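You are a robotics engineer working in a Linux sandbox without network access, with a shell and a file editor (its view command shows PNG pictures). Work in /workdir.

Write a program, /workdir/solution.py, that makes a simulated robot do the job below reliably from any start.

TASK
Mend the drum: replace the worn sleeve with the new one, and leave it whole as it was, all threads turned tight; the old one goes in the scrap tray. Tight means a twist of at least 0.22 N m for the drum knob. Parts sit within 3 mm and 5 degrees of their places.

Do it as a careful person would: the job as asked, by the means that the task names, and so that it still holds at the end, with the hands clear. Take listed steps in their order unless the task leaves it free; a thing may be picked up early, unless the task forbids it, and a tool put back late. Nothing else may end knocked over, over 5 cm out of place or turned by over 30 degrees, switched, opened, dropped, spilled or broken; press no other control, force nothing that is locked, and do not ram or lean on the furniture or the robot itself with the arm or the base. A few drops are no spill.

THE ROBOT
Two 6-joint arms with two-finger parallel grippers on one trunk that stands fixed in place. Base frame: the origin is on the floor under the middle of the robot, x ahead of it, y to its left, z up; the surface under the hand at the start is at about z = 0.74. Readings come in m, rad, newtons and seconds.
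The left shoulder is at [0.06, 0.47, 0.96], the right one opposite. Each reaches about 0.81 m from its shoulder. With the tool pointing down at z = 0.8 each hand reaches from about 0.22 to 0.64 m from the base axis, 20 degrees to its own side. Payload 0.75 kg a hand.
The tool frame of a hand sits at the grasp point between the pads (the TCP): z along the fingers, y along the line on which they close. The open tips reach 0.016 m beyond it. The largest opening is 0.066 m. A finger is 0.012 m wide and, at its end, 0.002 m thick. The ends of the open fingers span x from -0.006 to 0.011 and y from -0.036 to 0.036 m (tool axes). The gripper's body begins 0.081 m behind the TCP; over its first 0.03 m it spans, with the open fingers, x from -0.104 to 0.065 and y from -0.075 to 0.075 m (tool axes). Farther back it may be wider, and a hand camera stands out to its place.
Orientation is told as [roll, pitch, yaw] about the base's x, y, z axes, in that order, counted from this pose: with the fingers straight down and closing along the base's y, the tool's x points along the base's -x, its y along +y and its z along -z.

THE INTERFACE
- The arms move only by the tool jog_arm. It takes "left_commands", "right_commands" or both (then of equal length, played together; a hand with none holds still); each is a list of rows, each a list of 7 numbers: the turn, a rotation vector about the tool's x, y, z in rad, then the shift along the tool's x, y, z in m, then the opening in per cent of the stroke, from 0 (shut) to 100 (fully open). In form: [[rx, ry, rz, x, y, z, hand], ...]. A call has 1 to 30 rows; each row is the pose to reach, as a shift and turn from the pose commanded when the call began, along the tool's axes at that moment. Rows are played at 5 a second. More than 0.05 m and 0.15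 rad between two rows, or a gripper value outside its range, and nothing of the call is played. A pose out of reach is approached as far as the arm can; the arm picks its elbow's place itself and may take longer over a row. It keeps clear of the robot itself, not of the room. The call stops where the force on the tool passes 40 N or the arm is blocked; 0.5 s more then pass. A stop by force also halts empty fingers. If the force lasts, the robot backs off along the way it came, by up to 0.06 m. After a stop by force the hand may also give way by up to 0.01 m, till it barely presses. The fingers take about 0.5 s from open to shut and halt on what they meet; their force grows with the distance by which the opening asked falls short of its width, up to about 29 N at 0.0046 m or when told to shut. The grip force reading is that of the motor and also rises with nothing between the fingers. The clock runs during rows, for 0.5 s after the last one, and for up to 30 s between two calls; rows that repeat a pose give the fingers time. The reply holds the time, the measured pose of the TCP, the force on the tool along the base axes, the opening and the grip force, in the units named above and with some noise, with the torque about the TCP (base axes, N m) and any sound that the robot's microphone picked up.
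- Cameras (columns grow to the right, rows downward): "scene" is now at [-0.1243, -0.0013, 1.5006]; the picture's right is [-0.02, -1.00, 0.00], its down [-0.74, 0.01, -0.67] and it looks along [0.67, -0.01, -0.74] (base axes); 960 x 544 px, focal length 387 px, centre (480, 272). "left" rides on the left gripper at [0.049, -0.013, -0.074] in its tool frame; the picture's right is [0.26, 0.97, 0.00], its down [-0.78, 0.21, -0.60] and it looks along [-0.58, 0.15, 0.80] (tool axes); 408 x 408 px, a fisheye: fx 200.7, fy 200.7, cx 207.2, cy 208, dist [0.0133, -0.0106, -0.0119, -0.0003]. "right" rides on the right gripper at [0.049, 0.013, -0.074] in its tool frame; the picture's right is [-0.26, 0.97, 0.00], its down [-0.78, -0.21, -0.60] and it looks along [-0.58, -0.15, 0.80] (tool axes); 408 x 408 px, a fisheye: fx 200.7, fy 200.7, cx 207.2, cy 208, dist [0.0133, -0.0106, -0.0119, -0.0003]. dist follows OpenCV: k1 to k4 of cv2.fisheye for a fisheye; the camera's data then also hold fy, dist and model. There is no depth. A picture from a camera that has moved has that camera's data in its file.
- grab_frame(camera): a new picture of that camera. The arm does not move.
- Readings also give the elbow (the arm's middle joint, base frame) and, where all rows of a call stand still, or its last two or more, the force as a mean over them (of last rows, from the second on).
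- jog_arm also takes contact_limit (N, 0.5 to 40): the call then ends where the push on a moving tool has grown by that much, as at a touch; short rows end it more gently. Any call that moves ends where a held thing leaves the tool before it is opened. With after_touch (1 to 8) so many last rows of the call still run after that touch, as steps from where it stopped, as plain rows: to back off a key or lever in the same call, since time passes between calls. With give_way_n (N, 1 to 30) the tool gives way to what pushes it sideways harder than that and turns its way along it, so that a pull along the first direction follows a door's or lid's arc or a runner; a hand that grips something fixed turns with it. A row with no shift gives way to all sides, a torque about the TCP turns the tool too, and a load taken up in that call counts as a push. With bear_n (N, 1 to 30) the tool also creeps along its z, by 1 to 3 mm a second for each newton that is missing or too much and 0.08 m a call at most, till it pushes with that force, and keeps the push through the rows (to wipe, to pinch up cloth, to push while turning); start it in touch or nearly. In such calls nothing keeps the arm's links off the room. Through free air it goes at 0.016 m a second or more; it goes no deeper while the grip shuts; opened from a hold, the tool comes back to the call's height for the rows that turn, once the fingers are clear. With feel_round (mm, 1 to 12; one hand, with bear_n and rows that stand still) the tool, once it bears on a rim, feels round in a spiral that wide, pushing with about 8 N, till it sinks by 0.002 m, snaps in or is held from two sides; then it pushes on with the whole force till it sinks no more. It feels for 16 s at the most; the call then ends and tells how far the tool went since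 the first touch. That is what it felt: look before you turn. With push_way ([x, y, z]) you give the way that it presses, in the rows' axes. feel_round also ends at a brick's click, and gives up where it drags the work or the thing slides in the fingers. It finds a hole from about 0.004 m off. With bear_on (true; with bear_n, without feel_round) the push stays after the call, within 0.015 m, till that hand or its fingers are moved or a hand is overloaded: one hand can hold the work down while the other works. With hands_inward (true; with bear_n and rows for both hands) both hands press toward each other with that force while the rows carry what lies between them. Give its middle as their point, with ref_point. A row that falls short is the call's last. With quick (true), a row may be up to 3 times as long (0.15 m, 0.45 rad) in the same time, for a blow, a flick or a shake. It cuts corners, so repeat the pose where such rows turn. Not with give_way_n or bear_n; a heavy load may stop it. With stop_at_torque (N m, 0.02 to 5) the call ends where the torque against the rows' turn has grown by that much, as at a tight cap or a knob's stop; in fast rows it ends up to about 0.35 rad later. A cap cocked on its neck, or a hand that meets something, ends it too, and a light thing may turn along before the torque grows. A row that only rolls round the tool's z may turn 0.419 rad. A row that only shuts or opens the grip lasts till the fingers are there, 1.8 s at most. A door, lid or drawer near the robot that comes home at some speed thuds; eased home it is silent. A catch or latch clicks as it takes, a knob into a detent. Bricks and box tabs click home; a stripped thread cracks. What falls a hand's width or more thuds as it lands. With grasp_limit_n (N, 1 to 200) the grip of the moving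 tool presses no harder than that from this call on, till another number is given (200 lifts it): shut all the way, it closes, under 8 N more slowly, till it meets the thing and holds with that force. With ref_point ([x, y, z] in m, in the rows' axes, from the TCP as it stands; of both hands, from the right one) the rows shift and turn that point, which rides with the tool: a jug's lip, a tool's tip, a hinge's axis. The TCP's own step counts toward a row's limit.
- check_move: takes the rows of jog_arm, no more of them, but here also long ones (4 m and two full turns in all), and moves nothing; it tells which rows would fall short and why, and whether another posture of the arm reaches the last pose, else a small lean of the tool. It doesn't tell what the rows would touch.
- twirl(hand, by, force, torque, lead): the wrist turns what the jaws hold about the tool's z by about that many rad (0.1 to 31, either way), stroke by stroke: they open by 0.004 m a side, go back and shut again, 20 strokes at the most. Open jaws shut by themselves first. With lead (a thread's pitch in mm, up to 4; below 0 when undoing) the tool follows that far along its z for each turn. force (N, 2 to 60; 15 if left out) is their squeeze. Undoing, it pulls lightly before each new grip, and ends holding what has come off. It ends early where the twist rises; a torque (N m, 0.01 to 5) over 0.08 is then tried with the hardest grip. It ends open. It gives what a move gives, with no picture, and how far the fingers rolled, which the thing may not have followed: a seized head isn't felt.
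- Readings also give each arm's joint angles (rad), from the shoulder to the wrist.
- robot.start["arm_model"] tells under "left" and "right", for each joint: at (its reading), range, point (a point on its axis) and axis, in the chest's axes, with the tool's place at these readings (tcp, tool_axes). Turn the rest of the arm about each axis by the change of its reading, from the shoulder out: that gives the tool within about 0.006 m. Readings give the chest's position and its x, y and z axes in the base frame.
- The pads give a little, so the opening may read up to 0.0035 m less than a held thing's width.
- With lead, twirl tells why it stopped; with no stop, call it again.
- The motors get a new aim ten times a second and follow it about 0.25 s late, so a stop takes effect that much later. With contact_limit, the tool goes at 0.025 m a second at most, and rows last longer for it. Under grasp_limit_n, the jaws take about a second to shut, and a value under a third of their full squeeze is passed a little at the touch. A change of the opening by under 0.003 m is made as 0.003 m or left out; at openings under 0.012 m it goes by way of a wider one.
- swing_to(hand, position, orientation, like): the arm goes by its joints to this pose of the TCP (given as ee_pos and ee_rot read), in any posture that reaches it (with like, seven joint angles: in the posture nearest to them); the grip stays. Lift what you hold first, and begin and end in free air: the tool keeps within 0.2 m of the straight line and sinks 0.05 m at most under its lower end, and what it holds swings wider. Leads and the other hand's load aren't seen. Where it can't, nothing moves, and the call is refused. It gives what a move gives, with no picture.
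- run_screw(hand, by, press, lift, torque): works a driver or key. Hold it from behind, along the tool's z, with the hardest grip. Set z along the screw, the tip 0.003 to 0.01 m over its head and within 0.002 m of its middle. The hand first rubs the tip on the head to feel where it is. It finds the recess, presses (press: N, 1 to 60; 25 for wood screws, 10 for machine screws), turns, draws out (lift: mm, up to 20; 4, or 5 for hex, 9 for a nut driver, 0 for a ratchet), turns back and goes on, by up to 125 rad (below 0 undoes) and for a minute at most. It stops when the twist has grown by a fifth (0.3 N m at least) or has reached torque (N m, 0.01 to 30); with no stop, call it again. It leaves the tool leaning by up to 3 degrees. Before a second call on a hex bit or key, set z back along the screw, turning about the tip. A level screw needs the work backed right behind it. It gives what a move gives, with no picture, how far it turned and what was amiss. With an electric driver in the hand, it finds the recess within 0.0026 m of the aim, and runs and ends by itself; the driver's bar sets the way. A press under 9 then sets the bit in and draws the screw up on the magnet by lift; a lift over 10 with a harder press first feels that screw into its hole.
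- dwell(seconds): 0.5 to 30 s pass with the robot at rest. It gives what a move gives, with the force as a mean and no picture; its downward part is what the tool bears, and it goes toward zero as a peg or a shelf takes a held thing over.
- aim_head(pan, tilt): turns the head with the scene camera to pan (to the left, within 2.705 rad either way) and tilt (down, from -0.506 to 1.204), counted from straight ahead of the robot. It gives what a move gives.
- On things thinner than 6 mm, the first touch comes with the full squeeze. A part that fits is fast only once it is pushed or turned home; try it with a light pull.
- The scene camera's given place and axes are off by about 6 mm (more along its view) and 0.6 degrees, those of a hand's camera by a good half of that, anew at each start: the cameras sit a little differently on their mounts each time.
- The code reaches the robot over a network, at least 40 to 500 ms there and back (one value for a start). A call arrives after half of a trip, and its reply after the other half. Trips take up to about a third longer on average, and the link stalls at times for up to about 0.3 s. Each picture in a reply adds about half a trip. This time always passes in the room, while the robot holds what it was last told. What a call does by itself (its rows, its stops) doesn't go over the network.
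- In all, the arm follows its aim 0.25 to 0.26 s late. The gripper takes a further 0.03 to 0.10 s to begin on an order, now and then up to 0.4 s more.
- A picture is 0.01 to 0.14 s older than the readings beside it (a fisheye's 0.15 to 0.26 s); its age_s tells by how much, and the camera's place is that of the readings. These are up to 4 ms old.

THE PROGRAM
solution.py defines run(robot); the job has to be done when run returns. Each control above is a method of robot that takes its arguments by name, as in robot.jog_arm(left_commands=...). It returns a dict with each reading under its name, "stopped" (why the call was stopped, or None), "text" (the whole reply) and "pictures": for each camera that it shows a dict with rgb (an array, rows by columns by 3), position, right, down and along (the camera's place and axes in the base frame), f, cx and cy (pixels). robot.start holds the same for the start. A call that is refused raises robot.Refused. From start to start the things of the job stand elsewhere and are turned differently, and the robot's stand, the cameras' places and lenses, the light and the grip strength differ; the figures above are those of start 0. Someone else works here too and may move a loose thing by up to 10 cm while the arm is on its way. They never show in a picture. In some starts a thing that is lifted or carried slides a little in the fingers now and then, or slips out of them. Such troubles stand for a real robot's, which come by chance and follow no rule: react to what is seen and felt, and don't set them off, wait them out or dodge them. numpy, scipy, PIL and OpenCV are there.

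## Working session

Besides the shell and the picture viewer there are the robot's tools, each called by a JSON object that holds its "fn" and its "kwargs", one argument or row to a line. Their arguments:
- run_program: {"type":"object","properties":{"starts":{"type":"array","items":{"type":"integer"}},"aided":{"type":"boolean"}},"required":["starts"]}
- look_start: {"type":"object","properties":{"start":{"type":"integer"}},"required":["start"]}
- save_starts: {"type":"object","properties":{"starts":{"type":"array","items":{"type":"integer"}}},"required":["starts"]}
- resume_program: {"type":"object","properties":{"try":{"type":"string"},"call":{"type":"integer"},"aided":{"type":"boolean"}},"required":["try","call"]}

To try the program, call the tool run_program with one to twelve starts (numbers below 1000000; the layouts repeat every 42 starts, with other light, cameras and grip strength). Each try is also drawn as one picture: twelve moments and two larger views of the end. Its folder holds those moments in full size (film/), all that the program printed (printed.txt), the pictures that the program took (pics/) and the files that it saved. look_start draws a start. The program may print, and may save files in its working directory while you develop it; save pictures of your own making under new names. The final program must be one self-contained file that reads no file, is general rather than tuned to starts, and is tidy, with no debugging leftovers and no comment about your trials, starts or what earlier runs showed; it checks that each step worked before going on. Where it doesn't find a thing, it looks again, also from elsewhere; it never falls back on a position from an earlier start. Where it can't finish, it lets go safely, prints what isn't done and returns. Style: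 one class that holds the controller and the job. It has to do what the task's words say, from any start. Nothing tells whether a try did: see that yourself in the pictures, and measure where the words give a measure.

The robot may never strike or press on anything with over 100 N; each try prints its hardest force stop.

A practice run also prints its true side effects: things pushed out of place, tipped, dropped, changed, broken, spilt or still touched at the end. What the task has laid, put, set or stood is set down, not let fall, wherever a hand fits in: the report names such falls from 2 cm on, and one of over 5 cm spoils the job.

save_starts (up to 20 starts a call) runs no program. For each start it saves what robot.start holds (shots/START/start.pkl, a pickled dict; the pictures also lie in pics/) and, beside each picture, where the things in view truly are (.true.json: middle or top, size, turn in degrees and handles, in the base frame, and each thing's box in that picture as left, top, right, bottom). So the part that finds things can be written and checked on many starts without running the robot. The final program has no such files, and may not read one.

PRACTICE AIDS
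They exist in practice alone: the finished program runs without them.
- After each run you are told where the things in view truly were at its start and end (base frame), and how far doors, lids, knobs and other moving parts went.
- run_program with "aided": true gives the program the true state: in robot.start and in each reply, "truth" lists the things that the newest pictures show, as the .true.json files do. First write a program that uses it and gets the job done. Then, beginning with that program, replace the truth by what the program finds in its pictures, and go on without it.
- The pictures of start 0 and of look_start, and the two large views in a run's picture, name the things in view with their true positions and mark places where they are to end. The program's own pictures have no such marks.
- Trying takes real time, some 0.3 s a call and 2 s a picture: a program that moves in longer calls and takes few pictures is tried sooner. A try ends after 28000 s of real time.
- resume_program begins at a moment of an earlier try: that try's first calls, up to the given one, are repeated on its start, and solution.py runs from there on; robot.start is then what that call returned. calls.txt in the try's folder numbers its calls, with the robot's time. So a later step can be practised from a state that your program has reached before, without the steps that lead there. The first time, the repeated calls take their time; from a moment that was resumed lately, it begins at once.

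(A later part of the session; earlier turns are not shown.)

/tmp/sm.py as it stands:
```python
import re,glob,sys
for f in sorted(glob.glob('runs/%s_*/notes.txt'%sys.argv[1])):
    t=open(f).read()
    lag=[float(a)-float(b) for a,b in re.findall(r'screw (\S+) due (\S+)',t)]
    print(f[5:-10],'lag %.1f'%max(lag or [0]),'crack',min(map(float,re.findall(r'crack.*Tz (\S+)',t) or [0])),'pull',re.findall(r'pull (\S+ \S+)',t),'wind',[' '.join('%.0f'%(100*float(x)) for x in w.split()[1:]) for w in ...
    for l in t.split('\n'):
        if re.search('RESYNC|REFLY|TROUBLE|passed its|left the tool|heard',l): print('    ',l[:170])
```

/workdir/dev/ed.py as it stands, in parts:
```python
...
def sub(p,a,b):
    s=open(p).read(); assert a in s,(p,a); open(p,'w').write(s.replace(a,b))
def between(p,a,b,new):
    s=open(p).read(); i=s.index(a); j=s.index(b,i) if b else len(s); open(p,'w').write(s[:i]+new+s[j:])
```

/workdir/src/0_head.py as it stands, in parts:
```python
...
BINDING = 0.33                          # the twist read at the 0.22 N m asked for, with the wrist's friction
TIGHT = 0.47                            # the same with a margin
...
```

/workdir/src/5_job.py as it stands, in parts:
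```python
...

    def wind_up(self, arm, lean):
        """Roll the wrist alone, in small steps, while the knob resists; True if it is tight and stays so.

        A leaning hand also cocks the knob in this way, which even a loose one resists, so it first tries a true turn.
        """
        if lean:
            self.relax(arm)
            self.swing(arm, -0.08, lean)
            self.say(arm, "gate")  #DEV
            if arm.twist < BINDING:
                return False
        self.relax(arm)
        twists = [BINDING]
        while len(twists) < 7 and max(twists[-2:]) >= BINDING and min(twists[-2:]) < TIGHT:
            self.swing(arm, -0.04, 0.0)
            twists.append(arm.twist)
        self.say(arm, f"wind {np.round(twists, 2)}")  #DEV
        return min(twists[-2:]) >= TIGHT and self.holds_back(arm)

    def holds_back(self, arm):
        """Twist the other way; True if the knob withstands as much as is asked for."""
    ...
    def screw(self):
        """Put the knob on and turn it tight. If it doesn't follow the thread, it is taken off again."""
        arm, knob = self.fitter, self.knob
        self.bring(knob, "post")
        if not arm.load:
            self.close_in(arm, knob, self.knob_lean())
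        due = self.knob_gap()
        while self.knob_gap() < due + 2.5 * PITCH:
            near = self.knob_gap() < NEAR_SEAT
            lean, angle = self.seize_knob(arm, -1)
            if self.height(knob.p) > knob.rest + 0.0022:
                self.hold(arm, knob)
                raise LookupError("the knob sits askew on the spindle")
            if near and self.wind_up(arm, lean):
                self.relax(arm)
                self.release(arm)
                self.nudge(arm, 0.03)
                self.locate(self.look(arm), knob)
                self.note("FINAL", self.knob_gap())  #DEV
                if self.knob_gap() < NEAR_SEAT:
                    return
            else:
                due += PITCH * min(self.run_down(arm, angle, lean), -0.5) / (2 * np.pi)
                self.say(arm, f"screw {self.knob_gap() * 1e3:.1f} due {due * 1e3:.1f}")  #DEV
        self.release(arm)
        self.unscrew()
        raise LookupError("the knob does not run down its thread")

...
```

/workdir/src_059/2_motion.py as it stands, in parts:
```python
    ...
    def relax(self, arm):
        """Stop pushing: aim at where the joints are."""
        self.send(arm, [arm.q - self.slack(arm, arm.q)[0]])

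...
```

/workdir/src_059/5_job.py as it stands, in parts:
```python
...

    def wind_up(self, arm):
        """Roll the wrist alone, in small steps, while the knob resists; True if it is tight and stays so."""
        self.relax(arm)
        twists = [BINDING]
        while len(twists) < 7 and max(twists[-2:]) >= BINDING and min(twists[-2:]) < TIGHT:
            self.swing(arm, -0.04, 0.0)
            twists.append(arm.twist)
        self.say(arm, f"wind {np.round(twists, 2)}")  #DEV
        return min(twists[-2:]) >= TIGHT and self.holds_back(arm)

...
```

```bash
cd /workdir && for f in $(ls runs/0[45]*/more.txt | tail -6); do echo "=== $f"; cat $f | cut -c1-200 | head -34; done
```

```text
=== runs/052_start41/more.txt
-0.015 tw +0.49 rel -44 post -128 z 0.88 [0.869, 0.892] fl 0.755 -123 Fz 12.1 T 
-0.015 tw +0.22 rel -44 post -128 z 0.88 [0.869, 0.892] fl 0.755 -123 Fz 12.2 T 
-0.015 tw -0.01 rel -44 post -128 z 0.88 [0.868, 0.892] fl 0.755 -123 Fz 12.7 T 
-0.015 tw -0.09 rel -44 post -128 z 0.88 [0.868, 0.892] fl 0.755 -123 Fz 7.5 T 
-0.015 tw -0.27 rel -44 post -128 z 0.88 [0.869, 0.892] fl 0.755 -123 Fz 7.4 T 
-0.015 tw -0.40 rel -44 post -128 z 0.88 [0.869, 0.892] fl 0.755 -123 Fz 6.7 T 
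-0.015 tw -0.38 rel -43 post -128 z 0.88 [0.869, 0.892] fl 0.755 -123 Fz 6.8 T 
-0.015 tw -0.36 rel -42 post -128 z 0.88 [0.869, 0.892] fl 0.755 -123 Fz 7.0 T 
-0.015 tw -0.39 rel -41 post -128 z 0.88 [0.869, 0.892] fl 0.755 -123 Fz 7.2 T 
-0.015 tw -0.38 rel -40 post -128 z 0.88 [0.869, 0.892] fl 0.755 -123 Fz 6.8 T 
-0.040 tw -0.42 rel -39 post -128 z 0.88 [0.869, 0.892] fl 0.755 -123 Fz 13.6 T 
-0.040 tw -0.34 rel -36 post -128 z 0.88 [0.869, 0.892] fl 0.755 -123 Fz 8.6 T 
-0.040 tw -0.37 rel -34 post -128 z 0.88 [0.869, 0.892] fl 0.755 -123 Fz 12.2 T 
-0.040 tw -0.34 rel -32 post -128 z 0.88 [0.869, 0.892] fl 0.755 -123 Fz 13.0 T 
-0.040 tw -0.30 rel -30 post -128 z 0.88 [0.869, 0.892] fl 0.755 -123 Fz 12.9 T 
-0.040 tw -0.22 rel -27 post -128 z 0.88 [0.869, 0.892] fl 0.755 -123 Fz 9.0 T 
-0.040 tw -0.29 rel -25 post -128 z 0.88 [0.869, 0.892] fl 0.755 -123 Fz 13.3 T 
-0.040 tw -0.21 rel -22 post -128 z 0.88 [0.869, 0.892] fl 0.755 -123 Fz 13.8 T 
-0.040 tw -0.14 rel -20 post -128 z 0.88 [0.869, 0.892] fl 0.755 -123 Fz 8.6 T 
-0.040 tw -0.20 rel -17 post -128 z 0.88 [0.869, 0.892] fl 0.755 -123 Fz 12.4 T 
-0.040 tw -0.11 rel -15 post -128 z 0.88 [0.869, 0.892] fl 0.755 -123 Fz 9.0 T 
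-0.040 tw -0.14 rel -13 post -128 z 0.88 [0.869, 0.892] fl 0.755 -123 Fz 11.4 T 
-0.040 tw -0.06 rel -10 post -128 z 0.88 [0.869, 0.892] fl 0.755 -123 Fz 9.2 T 
-0.040 tw -0.09 rel -8 post -128 z 0.88 [0.869, 0.892] fl 0.755 -123 Fz 8.9 T 
-0.040 tw -0.15 rel -6 post -128 z 0.88 [0.869, 0.892] fl 0.755 -123 Fz 11.0 T 
-0.040 tw -0.06 rel -3 post -128 z 0.88 [0.869, 0.892] fl 0.755 -123 Fz 7.6 T 
-0.040 tw -0.10 rel -1 post -128 z 0.88 [0.869, 0.892] fl 0.755 -123 Fz 8.2 T 
-0.040 tw -0.07 rel 1 post -128 z 0.88 [0.869, 0.892] fl 0.755 -123 Fz 9.1 T 
-0.040 tw -0.09 rel 3 post -128 z 0.88 [0.869, 0.892] fl 0.755 -123 Fz 8.9 T 
-0.040 tw -0.15 rel 6 post -128 z 0.88 [0.869, 0.892] fl 0.755 -123 Fz 13.0 T 
+0.030 tw +0.07 rel 5 post -128 z 0.88 [0.869, 0.892] fl 0.755 -123 Fz 7.0 T 
+0.030 tw +0.06 rel 3 post -128 z 0.88 [0.869, 0.892] fl 0.755 -123 Fz 4.7 T 
+0.030 tw -0.02 rel 2 post -128 z 0.88 [0.869, 0.892] fl 0.755 -123 Fz 6.4 T 
+0.030 tw +0.04 rel 0 post -128 z 0.88 [0.869, 0.892] fl 0.755 -123 Fz 6.7 T 
=== runs/053_start41/more.txt
+0.000 tw +0.03 rel 73 post -129 z 0.88 [0.868, 0.891] fl 0.863 -125 Fz -9.3 T 
+0.000 tw +0.02 rel 73 post -129 z 0.88 [0.868, 0.891] fl 0.863 -125 Fz -9.3 T 
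-0.015 tw -0.02 rel 73 post -129 z 0.88 [0.868, 0.891] fl 0.863 -125 Fz -8.3 T 
-0.015 tw -0.03 rel 73 post -129 z 0.88 [0.868, 0.891] fl 0.863 -125 Fz -8.5 T 
-0.015 tw +0.00 rel 73 post -129 z 0.88 [0.868, 0.891] fl 0.863 -125 Fz -8.0 T 
-0.015 tw -0.03 rel 73 post -129 z 0.88 [0.868, 0.891] fl 0.863 -125 Fz -8.6 T 
-0.015 tw -0.03 rel 73 post -129 z 0.88 [0.868, 0.891] fl 0.863 -125 Fz -7.8 T 
-0.015 tw +0.00 rel 73 post -129 z 0.88 [0.868, 0.891] fl 0.863 -125 Fz -8.3 T 
-0.015 tw -0.02 rel 73 post -129 z 0.88 [0.868, 0.891] fl 0.863 -125 Fz -7.9 T 
-0.015 tw -0.05 rel 73 post -129 z 0.88 [0.868, 0.891] fl 0.863 -125 Fz -1.6 T 
-0.015 tw -0.01 rel 73 post -129 z 0.88 [0.868, 0.891] fl 0.863 -125 Fz -1.1 T 
-0.015 tw -0.01 rel 73 post -129 z 0.88 [0.868, 0.891] fl 0.863 -125 Fz -4.2 T 
-0.015 tw -0.01 rel 73 post -129 z 0.88 [0.868, 0.891] fl 0.863 -125 Fz -3.0 T 
-0.015 tw -0.04 rel 73 post -129 z 0.88 [0.868, 0.891] fl 0.863 -125 Fz -3.8 T 
-0.040 tw -0.05 rel 73 post -129 z 0.88 [0.868, 0.891] fl 0.863 -125 Fz -3.3 T 
-0.040 tw -0.04 rel 73 post -129 z 0.88 [0.868, 0.891] fl 0.863 -125 Fz -3.1 T 
-0.040 tw -0.08 rel 73 post -129 z 0.88 [0.868, 0.891] fl 0.863 -125 Fz 0.0 T 
-0.040 tw -0.02 rel 73 post -129 z 0.88 [0.868, 0.891] fl 0.863 -125 Fz -5.8 T 
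-0.040 tw -0.08 rel 73 post -129 z 0.88 [0.868, 0.891] fl 0.863 -125 Fz 0.3 T 
-0.040 tw -0.09 rel 73 post -129 z 0.88 [0.868, 0.891] fl 0.863 -125 Fz 1.1 T 
-0.040 tw -0.06 rel 73 post -129 z 0.88 [0.868, 0.891] fl 0.863 -125 Fz 0.5 T 
-0.040 tw -0.09 rel 73 post -129 z 0.88 [0.868, 0.891] fl 0.863 -125 Fz 0.0 T 
-0.040 tw -0.05 rel 73 post -129 z 0.88 [0.868, 0.891] fl 0.863 -125 Fz -7.8 T 
-0.040 tw -0.02 rel 73 post -129 z 0.88 [0.868, 0.891] fl 0.863 -125 Fz -4.7 T 
-0.040 tw -0.01 rel 73 post -129 z 0.88 [0.868, 0.891] fl 0.863 -125 Fz -4.9 T 
-0.040 tw -0.04 rel 73 post -129 z 0.88 [0.868, 0.891] fl 0.863 -125 Fz -3.2 T 
-0.150 tw -0.01 rel 73 post -129 z 0.88 [0.868, 0.891] fl 0.863 -125 Fz -5.7 T 
-0.150 tw +0.00 rel 73 post -129 z 0.88 [0.868, 0.891] fl 0.863 -125 Fz -2.3 T 
-0.150 tw -0.03 rel 73 post -129 z 0.88 [0.868, 0.891] fl 0.863 -125 Fz -9.1 T 
-0.150 tw -0.02 rel 73 post -129 z 0.88 [0.868, 0.891] fl 0.863 -125 Fz -0.3 T 
-0.150 tw -0.01 rel 73 post -129 z 0.88 [0.868, 0.891] fl 0.863 -125 Fz -1.9 T 
-0.150 tw -0.07 rel 73 post -129 z 0.88 [0.868, 0.891] fl 0.863 -125 Fz -2.4 T 
-0.150 tw -0.04 rel 73 post -129 z 0.88 [0.868, 0.891] fl 0.863 -125 Fz 0.8 T 
-0.150 tw -0.04 rel 73 post -129 z 0.88 [0.868, 0.891] fl 0.863 -125 Fz -4.4 T 
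=== runs/054_start41/more.txt
+0.000 tw +0.06 rel 73 post -129 z 0.88 [0.868, 0.891] fl 0.863 -125 Fz 0.8 T 
+0.000 tw -0.03 rel 73 post -129 z 0.88 [0.868, 0.891] fl 0.863 -125 Fz 0.3 T 
-0.015 tw -0.03 rel 73 post -129 z 0.879 [0.868, 0.891] fl 0.863 -125 Fz 11.6 T 
-0.015 tw -0.04 rel 73 post -129 z 0.879 [0.868, 0.891] fl 0.863 -125 Fz 11.3 T 
-0.015 tw -0.08 rel 74 post -129 z 0.879 [0.868, 0.891] fl 0.863 -125 Fz 10.6 T 
-0.015 tw -0.14 rel 74 post -129 z 0.879 [0.868, 0.891] fl 0.863 -125 Fz 9.7 T 
-0.015 tw -0.10 rel 75 post -129 z 0.879 [0.868, 0.891] fl 0.863 -125 Fz 6.4 T 
-0.015 tw -0.10 rel 76 post -129 z 0.879 [0.868, 0.891] fl 0.863 -125 Fz 5.2 T 
-0.015 tw -0.14 rel 77 post -129 z 0.879 [0.868, 0.891] fl 0.863 -125 Fz 5.8 T 
-0.015 tw -0.07 rel 77 post -129 z 0.879 [0.868, 0.891] fl 0.863 -125 Fz 1.3 T 
-0.015 tw -0.10 rel 79 post -129 z 0.879 [0.868, 0.891] fl 0.863 -125 Fz 1.2 T 
-0.015 tw -0.12 rel 80 post -129 z 0.879 [0.868, 0.891] fl 0.863 -125 Fz 4.4 T 
-0.015 tw -0.08 rel 80 post -129 z 0.879 [0.868, 0.891] fl 0.863 -125 Fz 4.8 T 
-0.015 tw -0.14 rel 81 post -129 z 0.879 [0.868, 0.891] fl 0.863 -125 Fz 2.2 T 
-0.040 tw -0.14 rel 83 post -129 z 0.88 [0.868, 0.891] fl 0.863 -125 Fz 3.3 T 
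-0.040 tw -0.15 rel 86 post -129 z 0.88 [0.868, 0.891] fl 0.863 -125 Fz 12.3 T 
-0.040 tw -0.08 rel 88 post -129 z 0.88 [0.868, 0.891] fl 0.863 -125 Fz 6.5 T 
-0.040 tw -0.10 rel 90 post -129 z 0.88 [0.868, 0.891] fl 0.863 -125 Fz 5.8 T 
-0.040 tw -0.04 rel 92 post -129 z 0.88 [0.868, 0.891] fl 0.863 -125 Fz 5.3 T 
-0.040 tw -0.09 rel 95 post -129 z 0.88 [0.868, 0.891] fl 0.863 -125 Fz 5.0 T 
-0.040 tw -0.09 rel 97 post -129 z 0.88 [0.868, 0.891] fl 0.863 -125 Fz 6.8 T 
-0.040 tw -0.08 rel 99 post -129 z 0.88 [0.868, 0.891] fl 0.863 -125 Fz 5.3 T 
-0.040 tw -0.07 rel 102 post -129 z 0.88 [0.868, 0.891] fl 0.863 -125 Fz 3.3 T 
-0.040 tw -0.11 rel 104 post -129 z 0.88 [0.868, 0.891] fl 0.863 -125 Fz 5.7 T 
-0.040 tw -0.16 rel 106 post -129 z 0.88 [0.868, 0.891] fl 0.863 -125 Fz 10.5 T 
-0.040 tw -0.04 rel 109 post -129 z 0.88 [0.868, 0.891] fl 0.863 -125 Fz 3.6 T 
-0.150 tw -0.10 rel 116 post -129 z 0.88 [0.868, 0.891] fl 0.863 -125 Fz 6.2 T 
-0.150 tw -0.11 rel 125 post -129 z 0.88 [0.868, 0.891] fl 0.863 -125 Fz 8.8 T 
-0.150 tw -0.09 rel 134 post -129 z 0.88 [0.868, 0.891] fl 0.863 -125 Fz 7.5 T 
-0.150 tw -0.05 rel 142 post -129 z 0.88 [0.868, 0.891] fl 0.863 -125 Fz 5.1 T 
-0.150 tw -0.13 rel 150 post -129 z 0.88 [0.868, 0.891] fl 0.863 -125 Fz 6.2 T 
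-0.150 tw -0.11 rel 159 post -129 z 0.88 [0.868, 0.891] fl 0.863 -125 Fz 7.7 T 
-0.150 tw -0.08 rel 168 post -129 z 0.88 [0.868, 0.891] fl 0.863 -125 Fz 7.8 T 
-0.150 tw -0.09 rel 176 post -129 z 0.88 [0.868, 0.891] fl 0.863 -125 Fz 4.7 T 
=== runs/055_start41/more.txt
+0.000 tw +0.01 rel 73 post -129 z 0.88 [0.868, 0.892] fl 0.864 -125 Fz -4.6 T 
+0.000 tw -0.03 rel 73 post -129 z 0.88 [0.868, 0.892] fl 0.863 -125 Fz 0.6 T 
+0.000 tw -0.03 rel 73 post -129 z 0.88 [0.868, 0.891] fl 0.863 -125 Fz 3.4 T 
-0.015 tw -0.13 rel 73 post -129 z 0.879 [0.868, 0.891] fl 0.863 -125 Fz 6.4 T 
-0.015 tw -0.10 rel 74 post -129 z 0.879 [0.868, 0.891] fl 0.863 -125 Fz 6.3 T 
-0.015 tw -0.15 rel 74 post -129 z 0.879 [0.868, 0.891] fl 0.863 -125 Fz 5.3 T 
-0.015 tw -0.12 rel 75 post -129 z 0.879 [0.868, 0.891] fl 0.863 -125 Fz -0.5 T 
-0.015 tw -0.22 rel 76 post -129 z 0.879 [0.868, 0.891] fl 0.863 -125 Fz 2.2 T 
-0.015 tw -0.16 rel 76 post -129 z 0.879 [0.868, 0.891] fl 0.863 -125 Fz 1.7 T 
-0.015 tw -0.14 rel 78 post -129 z 0.879 [0.868, 0.891] fl 0.863 -125 Fz 6.4 T 
-0.015 tw -0.16 rel 79 post -129 z 0.879 [0.868, 0.891] fl 0.863 -125 Fz 1.4 T 
-0.015 tw -0.15 rel 79 post -129 z 0.88 [0.868, 0.891] fl 0.863 -125 Fz 0.3 T 
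-0.015 tw -0.27 rel 78 post -128 z 0.88 [0.868, 0.891] fl 0.863 -125 Fz 8.0 T 
-0.015 tw -0.31 rel 79 post -128 z 0.88 [0.868, 0.891] fl 0.863 -125 Fz -0.3 T 
-0.015 tw -0.40 rel 79 post -128 z 0.88 [0.868, 0.891] fl 0.863 -124 Fz 0.0 T 
-0.040 tw -0.56 rel 79 post -127 z 0.88 [0.868, 0.891] fl 0.863 -124 Fz 1.8 T 
-0.040 tw -0.47 rel 80 post -126 z 0.88 [0.868, 0.891] fl 0.863 -122 Fz 0.2 T 
-0.040 tw -0.55 rel 79 post -124 z 0.88 [0.868, 0.891] fl 0.863 -121 Fz 1.7 T 
-0.040 tw -0.76 rel 80 post -123 z 0.88 [0.868, 0.891] fl 0.863 -120 Fz 1.2 T 
-0.040 tw -0.44 rel 80 post -121 z 0.88 [0.868, 0.891] fl 0.863 -117 Fz -0.3 T 
-0.040 tw -0.65 rel 80 post -119 z 0.88 [0.868, 0.891] fl 0.863 -116 Fz 2.3 T 
-0.040 tw -0.62 rel 81 post -117 z 0.88 [0.868, 0.891] fl 0.863 -113 Fz 0.0 T 
-0.040 tw -0.19 rel 81 post -115 z 0.88 [0.868, 0.891] fl 0.863 -111 Fz -3.8 T 
-0.040 tw -0.39 rel 83 post -114 z 0.88 [0.868, 0.891] fl 0.863 -110 Fz 1.5 T 
-0.040 tw -0.49 rel 83 post -112 z 0.88 [0.868, 0.891] fl 0.863 -109 Fz -0.3 T 
-0.040 tw -0.53 rel 83 post -111 z 0.88 [0.868, 0.891] fl 0.863 -107 Fz -2.9 T 
-0.040 tw -0.68 rel 83 post -109 z 0.88 [0.868, 0.891] fl 0.863 -105 Fz 0.4 T 
=== runs/057_start41/more.txt

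# unpressed clockwise
-.02@0 p77 k0 f0 z11.2 F-0 | +.19@-1 p77 k0 f0 z11.2 F1 | +.22@-3 p77 k0 f0 z11.2 F0 | +.22@-5 p77 k0 f0 z11.2 F0 | +.29@-7 p77 k0 f0 z11.1 F1 
+.29@-9 p77 k0 f0 z11.1 F0 | +.31@-12 p77 k0 f0 z11.1 F1 | +.37@-14 p77 k0 f0 z11.1 F-0 | +.39@-16 p77 k0 f0 z11.1 F0 | +.45@-18 p77 k0 f0 z11.1 F0 
+.54@-20 p77 k0 f0 z11.1 F-0 | +.61@-22 p77 k-1 f0 z11.1 F-1 | 
# regrip
+.01@-22 p77 k-1 f0 z11.1 F-1 | +.04@-22 p77 k-2 f0 z11.1 F-7 | +.01@-22 p77 k-2 f0 z11.1 F-6 | +.01@-22 p77 k0 f0 z11.2 F-4 | +.02@-22 p77 k0 f0 z11.2 F-4 

# back
+.01@-22 p77 k0 f0 z11.2 F-4 | -.09@-22 p77 k0 f0 z11.2 F-3 | -.32@-22 p77 k0 f0 z11.2 F-5 | -.44@-22 p77 k0 f0 z11.2 F-3 | -.50@-21 p77 k-1 f-1 z11.1 F0 

# on
-.49@-21 p77 k0 f-1 z11.1 F0 | +.04@-21 p77 k0 f0 z11.1 F0 | +.45@-21 p77 k0 f0 z11.1 F-2 | +.58@-22 p77 k-1 f-1 z11.1 F0 | +.68@-23 p77 k-1 f-1 z11.1 F0 
+.61@-24 p77 k-2 f-2 z10.9 F0 | +.70@-26 p77 k-2 f-3 z10.9 F1 | +.82@-27 p77 k-2 f-3 z10.9 F1 | +.73@-27 p76 k-1 f-1 z10.9 F-1 | +.72@-28 p75 k-2 f-3 z10.9 F-0 
+.75@-28 p74 k-2 f-3 z10.9 F-1 | +.76@-29 p73 k-2 f-3 z10.9 F-1 | +.76@-29 p72 k-2 f-3 z10.9 F-1 | +.79@-30 p71 k-2 f-2 z10.9 F-2 | +.71@-30 p70 k-2 f-3 z10.9 F-0 

# regrip
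+.14@-30 p70 k-2 f-3 z10.9 F-1 | +.09@-30 p70 k-2 f-3 z11.2 F-7 | +.03@-30 p70 k-2 f-3 z11.9 F0 | -.02@-30 p70 k-2 f-3 z11.9 F0 | 
# back
+.00@-30 p70 k-2 f-2 z11.9 F1 | -.15@-30 p70 k-2 f-3 z11.9 F-0 | -.30@-30 p70 k-2 f-3 z11.9 F0 | -.27@-30 p70 k-2 f-3 z11.8 F-1 | -.25@-30 p70 k-2 f-3 z11.8 F0 
-.41@-30 p70 k-2 f-3 z11.8 F1 | 
# press 2
-.24@-29 p70 k-2 f-3 z11.8 F-1 | +.68@-29 p70 k-2 f-3 z11.8 F-1 | +.68@-28 p67 k-2 f-3 z11.8 F0 | -.23@-29 p67 k-2 f-3 z11.8 F-0 | -.53@-28 p67 k-2 f-3 z11.7 F0 

# press 4
-.57@-28 p67 k-2 f-3 z11.7 F-0 | +.26@-28 p67 k-2 f-3 z11.7 F0 | +.79@-28 p67 k-2 f-3 z11.8 F0 | +.00@-29 p67 k-2 f-3 z11.8 F1 | -.58@-28 p67 k-2 f-3 z11.8 F-1 

# press 6
-.19@-27 p67 k-2 f-3 z11.6 F1 | +.58@-27 p67 k-2 f-3 z11.7 F-0 | +.76@-28 p67 k-2 f-3 z11.7 F-0 | -.08@-29 p67 k-2 f-3 z11.6 F3 | -.43@-27 p67 k-2 f-2 z11.6 F0 

# press 8
-.39@-27 p67 k-2 f-3 z11.7 F0 | +.19@-27 p67 k-2 f-3 z11.6 F2 | +.63@-29 p67 k-2 f-3 z11.6 F0 | -.09@-29 p67 k-2 f-3 z11.6 F0 | -.63@-29 p67 k-2 f-2 z11.6 F1 

# press 10
=== runs/058_start41/more.txt

# unpressed clockwise
-.07@0 p77 k0 f0 z11.2 F-0 | +.19@-3 p77 k0 f0 z11.2 F-0 | +.23@-7 p77 k0 f0 z11.2 F-0 | +.33@-12 p77 k0 f0 z11.2 F0 | +.42@-16 p77 k0 f0 z11.2 F1 
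+.15@-17 p77 k-2 f-3 z10.9 F3 | 
# press 10
+.13@-17 p77 k-1 f-1 z10.8 F5 | -.19@-16 p77 k-2 f-3 z10.8 F5 | -.25@-13 p77 k-1 f0 z10.7 F7 | +.33@-14 p77 k0 f0 z10.8 F0 | +.37@-16 p77 k0 f0 z10.8 F-0 

# press 12
+.31@-17 p77 k0 f0 z10.8 F-1 | -.33@-16 p77 k0 f0 z10.8 F2 | -.28@-13 p77 k0 f0 z10.8 F1 | +.32@-13 p77 k0 f0 z10.8 F0 | +.41@-16 p77 k0 f0 z10.8 F-0 

# press 14
+.36@-16 p77 k0 f0 z10.8 F2 | -.04@-16 p77 k-2 f-3 z10.7 F5 | -.21@-13 p77 k0 f0 z10.7 F0 | +.21@-14 p77 k0 f0 z10.7 F3 | +.28@-16 p77 k0 f0 z10.7 F2 

# press 16
+.10@-17 p77 k-2 f-3 z10.6 F4 | -.35@-16 p77 k0 f0 z10.7 F3 | -.15@-13 p77 k-1 f-3 z10.6 F5 | +.09@-14 p77 k-2 f-3 z10.5 F7 | +.04@-17 p77 k-2 f-3 z10.4 F6 

# press 18
+.05@-17 p77 k-2 f-3 z10.3 F9 | -.14@-15 p77 k-2 f-3 z10.3 F7 | -.18@-13 p77 k0 f0 z10.2 F10 | +.26@-14 p77 k0 f0 z10.2 F6 | +.21@-16 p77 k-1 f-1 z10.2 F0 

# press 20
+.09@-17 p77 k-1 f-2 z10.1 F10 | -.16@-15 p77 k-2 f-3 z9.9 F9 | -.16@-12 p77 k0 f0 z9.8 F13 | +.13@-14 p77 k0 f0 z9.8 F11 | +.24@-16 p77 k0 f0 z9.7 F3 

# press 22
+.06@-17 p77 k-2 f-3 z9.6 F6 | -.24@-15 p77 k0 f0 z9.4 F10 | -.15@-13 p77 k0 f0 z9.3 F6 | +.19@-14 p77 k0 f0 z9.2 F12 | +.15@-17 p77 k-1 f-2 z9.0 F5 

# press 24
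+.07@-17 p77 k-2 f-3 z8.9 F7 | -.13@-15 p77 k-1 f-3 z8.8 F7 | -.14@-13 p77 k0 f-3 z8.6 F6 | +.14@-14 p77 k-1 f-1 z8.5 F14 | +.12@-16 p77 k-2 f-3 z8.4 F9 

# press 21
+.18@-17 p77 k0 f0 z8.4 F7 | -.16@-15 p77 k-1 f-3 z8.3 F2 | -.12@-13 p77 k0 f-3 z8.1 F1 | +.18@-14 p77 k0 f0 z8.1 F10 | +.15@-16 p77 k-2 f-3 z8.0 F5 

# press 18
+.15@-17 p77 k0 f0 z8.0 F0 | -.30@-16 p77 k0 f0 z8.1 F0 | -.34@-13 p77 k0 f0 z8.1 F0 | +.31@-13 p77 k0 f0 z8.1 F6 | +.37@-16 p77 k0 f0 z8.0 F0 
```

```bash
cd /workdir && python - <<'E'
exec(open('dev/ed.py').read())
sub(J,"if near and self.wind_up(arm, lean):","if near and self.wind_up(arm):")
between(J,"    def wind_up(self, arm, lean):","        twists = [BINDING]",'''    def wind_up(self, arm):
        """Roll the wrist alone, in small steps, while the knob resists; True if it is tight and stays so."""
        self.relax(arm)
''')
import glob,re,numpy as np
n=0
for f in sorted(glob.glob('runs/*/notes.txt')):
    t=open(f).read()
    P=[eval(x) for x in re.findall(r' post \[.*true (\[[^\]]*\])',t)]
    if len(P)>40:
        n+=1; d=np.linalg.norm(np.array(P)-P[0],axis=1)
        if d.max()>0.015: print(f,P[0],P[-1],np.diff(d).max().round(3))
print(n)
E
diff src/5_job.py src_059/5_job.py
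```

```text
runs/056_start0/notes.txt [0.355, 0.092, 0.816] [0.396, 0.05, 0.816] 0.003
runs/056_start20/notes.txt [0.438, 0.013, 0.816] [0.457, 0.011, 0.816] 0.004
runs/056_start35/notes.txt [0.404, 0.182, 0.816] [0.523, 0.139, 0.813] 0.019
runs/056_start41/notes.txt [0.492, 0.226, 0.816] [0.518, 0.218, 0.816] 0.002
124
189c189
<             limit = 2.6 if not lean else 0.6 if self.knob_gap() < NEAR_SEAT else 1.1
---
>             limit = 2.6 if not lean else 0.6 if self.knob_gap() < 0.002 else 1.1
324d323
<             near = self.knob_gap() < NEAR_SEAT
329c328
<             if near and self.wind_up(arm):
---
>             if self.knob_gap() < 0.0025 and self.wind_up(arm):
335c334
<                 if self.knob_gap() < NEAR_SEAT:
---
>                 if self.knob_gap() < 0.0025:
```

```bash
cd /workdir && python - <<'E'
exec(open('dev/ed.py').read())
sub(J,"True if it is tight and stays so.","True if it gets tight.")
sub(J,"return min(twists[-2:]) >= TIGHT and self.holds_back(arm)","return min(twists[-2:]) >= TIGHT")
sub(J,'''            if near and self.wind_up(arm):
''','''            if near and self.wind_up(arm) and self.holds_back(arm):
                self.wind_up(arm)       # makes good what the test may have undone
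''')
E
./build.sh; sed -n '/def wind_up/,/does not run down/p' src/5_job.py
```

```text
1427 solution.py
    def wind_up(self, arm):
        """Roll the wrist alone, in small steps, while the knob resists; True if it gets tight."""
        self.relax(arm)
        twists = [BINDING]
        while len(twists) < 7 and max(twists[-2:]) >= BINDING and min(twists[-2:]) < TIGHT:
            self.swing(arm, -0.04, 0.0)
            twists.append(arm.twist)
        self.say(arm, f"wind {np.round(twists, 2)}")  #DEV
        return min(twists[-2:]) >= TIGHT

    def holds_back(self, arm):
        """Twist the other way; True if the knob withstands as much as is asked for."""
        self.relax(arm)
        for _ in range(5):
            self.swing(arm, 0.015, 0.0)
            if arm.twist < -BINDING:
                return True
        return False

    def screw(self):
        """Put the knob on and turn it tight. If it doesn't follow the thread, it is taken off again."""
        arm, knob = self.fitter, self.knob
        self.bring(knob, "post")
        if not arm.load:
            self.close_in(arm, knob, self.knob_lean())
        due = self.knob_gap()
        while self.knob_gap() < due + 2.5 * PITCH:
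            near = self.knob_gap() < NEAR_SEAT
            lean, angle = self.seize_knob(arm, -1)
            if self.height(knob.p) > knob.rest + 0.0022:
                self.hold(arm, knob)
                raise LookupError("the knob sits askew on the spindle")
            if near and self.wind_up(arm) and self.holds_back(arm):
                self.wind_up(arm)       # makes good what the test may have undone
                self.relax(arm)
                self.release(arm)
                self.nudge(arm, 0.03)
                self.locate(self.look(arm), knob)
                self.note("FINAL", self.knob_gap())  #DEV
                if self.knob_gap() < NEAR_SEAT:
                    return
            else:
                due += PITCH * min(self.run_down(arm, angle, lean), -0.5) / (2 * np.pi)
                self.say(arm, f"screw {self.knob_gap() * 1e3:.1f} due {due * 1e3:.1f}")  #DEV
        self.release(arm)
        self.unscrew()
        raise LookupError("the knob does not run down its thread")
```

{"fn": "run_program", "kwargs": {
  "starts": [20,62,440,52,70,448,41,0],
  "aided": true
}}

```text
start 20: the program ran to its end; ended at 1227 s after 881 calls; force stops 0; side effects: none; picture: runs/062_start20/film.png
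truly, at the start (base frame, m): drum setting post middle [0.438, 0.013, 0.816], turned -58.0 degrees; wide steel flange middle [0.438, 0.013, 0.779], turned -58.0 degrees; new sleeve middle [0.489, 0.385, 0.769], turned 28.0 degrees; blue fine sleeve middle [0.438, 0.013, 0.839], turned -58.0 degrees; thick alloy flange middle [0.438, 0.013, 0.864], turned -58.0 degrees; drum knob middle [0.438, 0.013, 0.88], turned -58.0 degrees; worn sleeve middle [0.438, 0.013, 0.801], turned -58.0 degrees; scrap tray top [0.488, -0.147, 0.754], turned -90.0 degrees; scrap tray middle [0.488, -0.147, 0.764], turned -90.0 degrees; sanding drum parts board middle [0.426, 0.103, 0.745], turned -90.0 degrees
truly, at the end (base frame, m): drum setting post middle [0.442, 0.007, 0.816], turned -67.0 degrees; wide steel flange middle [0.442, 0.007, 0.779], turned -70.0 degrees; new sleeve middle [0.443, 0.007, 0.801], turned -28.0 degrees; blue fine sleeve middle [0.443, 0.007, 0.839], turned -71.0 degrees; thick alloy flange middle [0.442, 0.007, 0.863], turned -75.0 degrees; drum knob middle [0.442, 0.007, 0.88], turned -157.0 degrees; worn sleeve middle [0.488, -0.148, 0.773], turned -87.0 degrees; scrap tray top [0.488, -0.147, 0.754], turned -90.0 degrees
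The drum is mended, and the worn sleeve is in the scrap tray.

start 62: the program ran to its end; ended at 1491 s after 877 calls; force stops 0; side effects: none; picture: runs/062_start62/film.png
truly, at the start (base frame, m): drum setting post middle [0.438, 0.014, 0.816], turned -58.0 degrees; wide steel flange middle [0.438, 0.014, 0.779], turned -58.0 degrees; new sleeve middle [0.489, 0.386, 0.769], turned 28.0 degrees; blue fine sleeve middle [0.438, 0.014, 0.839], turned -58.0 degrees; thick alloy flange middle [0.438, 0.014, 0.864], turned -58.0 degrees; drum knob middle [0.438, 0.014, 0.88], turned -58.0 degrees; worn sleeve middle [0.438, 0.014, 0.801], turned -58.0 degrees; scrap tray top [0.488, -0.146, 0.754], turned -90.0 degrees; scrap tray middle [0.488, -0.146, 0.764], turned -90.0 degrees; sanding drum parts board middle [0.426, 0.103, 0.745], turned -90.0 degrees
truly, at the end (base frame, m): drum setting post middle [0.436, 0.012, 0.816], turned -66.0 degrees; wide steel flange middle [0.436, 0.013, 0.779], turned -67.0 degrees; new sleeve middle [0.436, 0.012, 0.801], turned -22.0 degrees; blue fine sleeve middle [0.436, 0.012, 0.839], turned -67.0 degrees; thick alloy flange middle [0.436, 0.012, 0.863], turned -69.0 degrees; drum knob middle [0.436, 0.012, 0.88], turned -146.0 degrees; worn sleeve middle [0.488, -0.146, 0.773], turned -96.0 degrees; scrap tray top [0.488, -0.146, 0.754], turned -90.0 degrees
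The drum is mended, and the worn sleeve is in the scrap tray.

start 440: the program ran to its end; ended at 1343 s after 842 calls; force stops 0; side effects: none; picture: runs/062_start440/film.png
truly, at the start (base frame, m): drum setting post middle [0.438, 0.014, 0.816], turned -58.0 degrees; wide steel flange middle [0.438, 0.014, 0.779], turned -58.0 degrees; new sleeve middle [0.489, 0.386, 0.769], turned 28.0 degrees; blue fine sleeve middle [0.438, 0.014, 0.839], turned -58.0 degrees; thick alloy flange middle [0.438, 0.014, 0.864], turned -58.0 degrees; drum knob middle [0.438, 0.014, 0.88], turned -58.0 degrees; worn sleeve middle [0.438, 0.014, 0.801], turned -58.0 degrees; scrap tray top [0.488, -0.146, 0.754], turned -90.0 degrees; sanding drum parts board middle [0.426, 0.103, 0.745], turned -90.0 degrees; scrap tray middle [0.488, -0.146, 0.764], turned -90.0 degrees
truly, at the end (base frame, m): drum setting post middle [0.441, 0.013, 0.816], turned -65.0 degrees; wide steel flange middle [0.441, 0.013, 0.779], turned -65.0 degrees; new sleeve middle [0.442, 0.012, 0.801], turned -20.0 degrees; blue fine sleeve middle [0.441, 0.012, 0.839], turned -67.0 degrees; thick alloy flange middle [0.442, 0.012, 0.863], turned -72.0 degrees; drum knob middle [0.441, 0.013, 0.88], turned -147.0 degrees; worn sleeve middle [0.487, -0.147, 0.773], turned -91.0 degrees; scrap tray top [0.488, -0.146, 0.754], turned -90.0 degrees
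An attempt to put the flange back failed, as the flange slipped out of the fingers.
The drum is mended, and the worn sleeve is in the scrap tray.

start 52: the program ran to its end; ended at 1301 s after 820 calls; force stops 0; side effects: none; picture: runs/062_start52/film.png
truly, at the start (base frame, m): drum setting post middle [0.499, 0.081, 0.816], turned -67.0 degrees; wide steel flange middle [0.499, 0.081, 0.779], turned -67.0 degrees; new sleeve middle [0.459, 0.265, 0.769], turned -44.0 degrees; blue fine sleeve middle [0.499, 0.081, 0.839], turned -67.0 degrees; thick alloy flange middle [0.499, 0.081, 0.864], turned -67.0 degrees; drum knob middle [0.499, 0.081, 0.88], turned -67.0 degrees; worn sleeve middle [0.499, 0.081, 0.801], turned -67.0 degrees; scrap tray top [0.466, -0.141, 0.754], turned -92.0 degrees; scrap tray middle [0.466, -0.141, 0.764], turned -92.0 degrees; sanding drum parts board middle [0.413, 0.111, 0.745], turned -92.0 degrees; blue work t-shirt middle [0.712, 0.429, 0.784], its own corners (two of the hem, then the upper outer ends) [[0.618, 0.421, 0.743], [0.722, 0.447, 0.742], [0.631, 0.301, 0.752], [0.643, 0.489, 0.741]], the middle of its top edge [0.822, 0.397, 0.745], 12% lying open; sanding drum leaflet middle [0.729, 0.024, 0.873], turned -92.0 degrees
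truly, at the end (base frame, m): drum setting post middle [0.517, 0.082, 0.816], turned -80.0 degrees; wide steel flange middle [0.517, 0.082, 0.779], turned -81.0 degrees; new sleeve middle [0.517, 0.081, 0.801], turned -79.0 degrees; blue fine sleeve middle [0.517, 0.081, 0.839], turned -92.0 degrees; thick alloy flange middle [0.517, 0.082, 0.863], turned -77.0 degrees; drum knob middle [0.517, 0.082, 0.88], turned -87.0 degrees; worn sleeve middle [0.466, -0.142, 0.773], turned -92.0 degrees; scrap tray top [0.466, -0.141, 0.754], turned -92.0 degrees
The drum is mended, and the worn sleeve is in the scrap tray.

start 70: the program ran to its end; ended at 1247 s after 802 calls; force stops 0; side effects: none; picture: runs/062_start70/film.png
truly, at the start (base frame, m): drum setting post middle [0.446, 0.02, 0.816], turned -121.0 degrees; wide steel flange middle [0.446, 0.02, 0.779], turned -121.0 degrees; new sleeve middle [0.512, 0.213, 0.769], turned -13.0 degrees; blue fine sleeve middle [0.446, 0.02, 0.839], turned -121.0 degrees; thick alloy flange middle [0.446, 0.02, 0.864], turned -121.0 degrees; drum knob middle [0.446, 0.02, 0.88], turned -121.0 degrees; worn sleeve middle [0.446, 0.02, 0.801], turned -121.0 degrees; scrap tray top [0.486, -0.141, 0.754], turned -89.0 degrees; sanding drum parts board middle [0.421, 0.108, 0.745], turned -89.0 degrees; scrap tray middle [0.486, -0.141, 0.764], turned -89.0 degrees
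truly, at the end (base frame, m): drum setting post middle [0.449, 0.015, 0.816], turned -122.0 degrees; wide steel flange middle [0.449, 0.015, 0.779], turned -124.0 degrees; new sleeve middle [0.449, 0.015, 0.801], turned -40.0 degrees; blue fine sleeve middle [0.449, 0.015, 0.839], turned -125.0 degrees; thick alloy flange middle [0.449, 0.015, 0.863], turned -126.0 degrees; drum knob middle [0.449, 0.015, 0.88], turned -144.0 degrees; worn sleeve middle [0.486, -0.142, 0.773], turned -156.0 degrees; scrap tray top [0.486, -0.141, 0.754], turned -89.0 degrees
The drum is mended, and the worn sleeve is in the scrap tray.

start 448: the program ran to its end; ended at 1325 s after 868 calls; force stops 0; side effects: none; picture: runs/062_start448/film.png
truly, at the start (base frame, m): drum setting post middle [0.446, 0.021, 0.816], turned -121.0 degrees; wide steel flange middle [0.446, 0.021, 0.779], turned -121.0 degrees; new sleeve middle [0.512, 0.213, 0.769], turned -13.0 degrees; blue fine sleeve middle [0.446, 0.021, 0.839], turned -121.0 degrees; thick alloy flange middle [0.446, 0.021, 0.864], turned -121.0 degrees; drum knob middle [0.446, 0.021, 0.88], turned -121.0 degrees; worn sleeve middle [0.446, 0.021, 0.801], turned -121.0 degrees; scrap tray top [0.486, -0.141, 0.754], turned -89.0 degrees; sanding drum parts board middle [0.421, 0.108, 0.745], turned -89.0 degrees; scrap tray middle [0.486, -0.141, 0.764], turned -89.0 degrees
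truly, at the end (base frame, m): drum setting post middle [0.449, 0.016, 0.816], turned -121.0 degrees; wide steel flange middle [0.449, 0.017, 0.779], turned -124.0 degrees; new sleeve middle [0.449, 0.016, 0.801], turned -46.0 degrees; blue fine sleeve middle [0.449, 0.016, 0.839], turned -126.0 degrees; thick alloy flange middle [0.449, 0.017, 0.864], turned -130.0 degrees; drum knob middle [0.449, 0.016, 0.88], turned -151.0 degrees; worn sleeve middle [0.488, -0.141, 0.773], turned -156.0 degrees; scrap tray top [0.486, -0.141, 0.754], turned -89.0 degrees
An attempt to put the flange back failed, as the flange is not where it was.
The drum is mended, and the worn sleeve is in the scrap tray.

start 41: the program ran to its end; ended at 606 s after 495 calls; force stops 0; side effects: none; picture: runs/062_start41/film.png
truly, at the start (base frame, m): drum setting post middle [0.492, 0.226, 0.816], turned -123.0 degrees; wide steel flange middle [0.492, 0.226, 0.779], turned -123.0 degrees; new sleeve middle [0.365, 0.392, 0.769], turned -153.0 degrees; blue fine sleeve middle [0.492, 0.226, 0.839], turned -123.0 degrees; thick alloy flange middle [0.492, 0.226, 0.864], turned -123.0 degrees; drum knob middle [0.492, 0.226, 0.88], turned -123.0 degrees; worn sleeve middle [0.492, 0.226, 0.801], turned -123.0 degrees; scrap tray top [0.475, 0.019, 0.754], turned -86.0 degrees; scrap tray middle [0.475, 0.019, 0.764], turned -86.0 degrees; sanding drum parts board middle [0.398, 0.264, 0.745], turned -86.0 degrees
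truly, at the end (base frame, m): drum setting post middle [0.492, 0.226, 0.816], turned -124.0 degrees; wide steel flange middle [0.492, 0.226, 0.779], turned -126.0 degrees; new sleeve middle [0.492, 0.225, 0.801], turned -171.0 degrees; blue fine sleeve middle [0.492, 0.225, 0.839], turned -129.0 degrees; thick alloy flange middle [0.492, 0.225, 0.864], turned -124.0 degrees; drum knob middle [0.492, 0.226, 0.88], turned 66.0 degrees; worn sleeve middle [0.475, 0.017, 0.773], turned -142.0 degrees; scrap tray top [0.475, 0.019, 0.754], turned -86.0 degrees; sanding drum parts board middle [0.398, 0.264, 0.745], turned -86.0 degrees
The drum is mended, and the worn sleeve is in the scrap tray.

start 0: the program ran to its end; ended at 717 s after 541 calls; force stops 0; side effects: none; picture: runs/062_start0/film.png
truly, at the start (base frame, m): drum setting post middle [0.355, 0.092, 0.816], turned -106.0 degrees; wide steel flange middle [0.355, 0.092, 0.779], turned -106.0 degrees; new sleeve middle [0.487, 0.281, 0.769], turned -104.0 degrees; blue fine sleeve middle [0.355, 0.092, 0.839], turned -106.0 degrees; thick alloy flange middle [0.355, 0.092, 0.864], turned -106.0 degrees; drum knob middle [0.355, 0.092, 0.88], turned -106.0 degrees; worn sleeve middle [0.355, 0.092, 0.801], turned -106.0 degrees; scrap tray top [0.486, -0.165, 0.754], turned -88.0 degrees; scrap tray middle [0.486, -0.165, 0.764], turned -88.0 degrees; sanding drum parts board middle [0.416, 0.082, 0.745], turned -88.0 degrees
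truly, at the end (base frame, m): drum setting post middle [0.355, 0.092, 0.816], turned -108.0 degrees; wide steel flange middle [0.355, 0.091, 0.779], turned -109.0 degrees; new sleeve middle [0.355, 0.091, 0.801], turned -135.0 degrees; blue fine sleeve middle [0.356, 0.092, 0.839], turned -111.0 degrees; thick alloy flange middle [0.355, 0.092, 0.864], turned -102.0 degrees; drum knob middle [0.355, 0.092, 0.88], turned 86.0 degrees; worn sleeve middle [0.486, -0.164, 0.773], turned -111.0 degrees; scrap tray top [0.486, -0.165, 0.754], turned -88.0 degrees
The drum is mended, and the worn sleeve is in the scrap tray.
```

```bash
cd /workdir; python /tmp/sm.py 062 | cut -c1-330; grep -h FINAL runs/062_*/notes.txt; grep -B12 -A12 TROUBLE runs/062_start448/notes.txt | cut -c1-170; grep ' post ' runs/062_start52/notes.txt | awk 'NR%5==0{print $1,$(NF-4),$(NF-3),$(NF-1)}' | tr '\n' ';'
```

```text
062_start0 lag 1.4 crack -0.08 pull ['7.75 4.4'] wind ['5 12', '38 45 50 59', '49 60'] work 27
062_start20 lag 1.4 crack -0.3 pull ['8.43 6.7'] wind ['19 27', '24 27', '21 20', '24 35 25 34 29 31', '21 31', '22 19', '19 27', '40 79 44 45 70 78', '47 53 57'] work 17
062_start41 lag 1.2 crack -0.12 pull ['7.70 4.6'] wind ['7 9', '5 9', '45 55 58', '50 61'] work 8
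062_start440 lag 1.4 crack -0.27 pull ['8.59 6.4'] wind ['13 18', '19 20', '16 19', '16 18', '17 25', '18 14', '17 20', '18 70 86', '53 66'] work 18
     476 t765 HEARD ['stopped in row 4 (left hand): the held thing left the tool; the commanded pose is now the measured one'] [-2.3, 2.3, -1.6]
     476 t765 TROUBLE LookupError('the flange slipped out of the fingers') ['attempt', 'bring', 'pick', 'lift', 'move', 'follow', 'send', 'play', 'play']
062_start448 lag 1.5 crack -0.25 pull ['8.10 0.4', '8.73 8.1'] wind ['11 18', '15 17', '15 17', '15 20', '14 16', '18 19', '15 31', '43 29 63 71', '53 68'] work 22
     487 t755 TROUBLE LookupError('the flange is not where it was') ['attempt', 'bring', 'pick', 'close_in', 'locate']
062_start52 lag 2.0 crack -0.25 pull ['8.19 -0.1', '8.07 -0.2', '8.33 6.3'] wind ['25 24', '23 25', '21 28', '20 28', '20 25', '38 28 67 59', '56 71'] work 17
062_start62 lag 1.4 crack -0.25 pull ['8.37 0.3', '8.69 0.3', '9.13 6.5'] wind ['17 18', '17 23', '20 20', '18 10', '16 18', '18 21', '18 13', '12 19', '18 20', '51 68', '50 66'] work 11
062_start70 lag 1.3 crack -0.34 pull ['8.19 0.4', '8.65 8.9'] wind ['18 32', '19 19', '23 29', '14 19', '15 17', '19 25', '14 24', '48 77', '48 68'] work 8
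536 t703 FINAL -0.001099182122074327
876 t1212 FINAL -0.0011203387275478538
490 t592 FINAL -0.0009142791781684978
837 t1327 FINAL -0.0008197163508731342
863 t1310 FINAL -0.0011689854190581328
815 t1286 FINAL -0.0009860472468877224
872 t1474 FINAL -4.006296273079135e-05
797 t1231 FINAL -0.000972544848863055
463 t727   pic83 m0.51 post [441.2  27.5 761. ] q0.76 true [0.448, 0.017, 0.816] -119.0 0
466 t730   pic84 m0.33 blue sleeve [442.4  26.6 884.5] q0.79 true [0.449, 0.016, 0.884] -117.0 0 held [ 2.9  0.5 11.2] [-16.9   0.2]
466 t730   pic84 m0.33 post [441.3  27.8 761.2] q0.75 true [0.448, 0.017, 0.816] -119.0 0
471 t735 over [441.5  28.  893.5] [ 11.4 -12.7] roll -0.001 w 0.0496 Fz 2.9 Tz -0.06 load-post [  1.    0.1 882. ]
472 t736 work 0.0000 [440.8  28.4 884.5] [ 11.2 -12.9] roll -0.002 w 0.0496 Fz 6.4 Tz -0.01 load-post [  0.2   0.5 873. ]
473 t739 work 0.0000 [441.4  27.3 850.6] [ 11.4 -12.9] roll 0.002 w 0.0502 Fz 8.4 Tz 0.02 load-post [  0.9  -0.7 839.1]
479 t746   pic85 m0.52 post [441.2  26.2 760.6] q0.79 true [0.448, 0.017, 0.816] -119.0 0
479 t746   pic85 m0.52 blue sleeve [441.1  26.3 842.5] q0.64 true [0.448, 0.016, 0.839] -117.0 0
479 t746 ONPOST blue sleeve 0.0029153724919727952 0.00015097934795855076 0.6428571428571429
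481 t748 PLAN flange post left 0.3 None
484 t752   pic87 m0.30 flange [333.4 112.6 755.3] q1.00 true [0.341, 0.103, 0.755] -121.0 0
487 t755   pic88 m0.23 flange [440.5  51.4 891. ] q0.30 true [0.344, 0.024, 0.755] -125.0 0
487 t755 TROUBLE LookupError('the flange is not where it was') ['attempt', 'bring', 'pick', 'close_in', 'locate']
488 t755 TRUTH post [0.448, 0.017, 0.816] -119.0 0; scrap tray [0.486, -0.141, 0.764] -89.0 0; knob [0.417, 0.144, 0.761] -128.0 0; flange [0.344, 0.024, 0.755] -125.0 0;
494 t768   pic90 m0.40 flange [336.4  33.2 755.6] q0.97 true [0.344, 0.024, 0.755] -125.0 0
494 t768 FIND [0.337 0.033 0.755] 0.9559785723686218 0.0
496 t770 PLAN flange post left 0.3 None
499 t774   pic92 m0.33 flange [336.7  33.7 755.4] q1.00 true [0.344, 0.024, 0.755] -125.0 0
502 t777   pic93 m0.24 flange [336.8  34.2 755.3] q0.98 true [0.344, 0.024, 0.755] -125.0 0
506 t781   pic94 m0.23 flange [337.   34.5 755.3] q0.98 true [0.344, 0.024, 0.755] -125.0 0
508 t784 gripped flange [335.4  35.9 769.5] [  8.9 -14.3] roll -0.002 w 0.0525 Fz 7.6 Tz -0.06
511 t786   pic95 m0.22 flange [336.7  34.4 775.3] q1.00 true [0.344, 0.024, 0.775] -125.0 0 held [ 2.2  0.1 14.3] [-16.3  -0.3]
514 t792   pic96 m0.48 flange [440.   26.4 895.8] q0.91 true [0.447, 0.015, 0.894] -116.0 1 held [ 2.5  0.  14.1] [-16.6  -0.2]
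514 t792   pic96 m0.48 post [441.5  27.4 760.8] q0.79 true [0.448, 0.017, 0.816] -119.0 0
517 t794   pic97 m0.39 flange [441.4  28.2 893.7] q0.88 true [0.449, 0.017, 0.892] -117.0 0 held [ 2.6  0.  14. ] [-16.7  -0.1]
54 [0.499, 0.081, -66.0;100 [0.499, 0.079, -65.0;146 [0.5, 0.078, -64.0;198 [0.5, 0.076, -62.0;250 [0.5, 0.076, -61.0;310 [0.5, 0.076, -61.0;345 [0.5, 0.076, -61.0;443 [0.5, 0.076, -61.0;481 [0.5, 0.076, -61.0;533 [0.5, 0.076, -61.0;573 [0.5, 0.076, -61.0;619 [0.501, 0.075, -61.0;670 [0.509, 0.077, -68.0;717 [0.512, 0.077, -70.0;794 [0.517, 0.083, -78.0;
```

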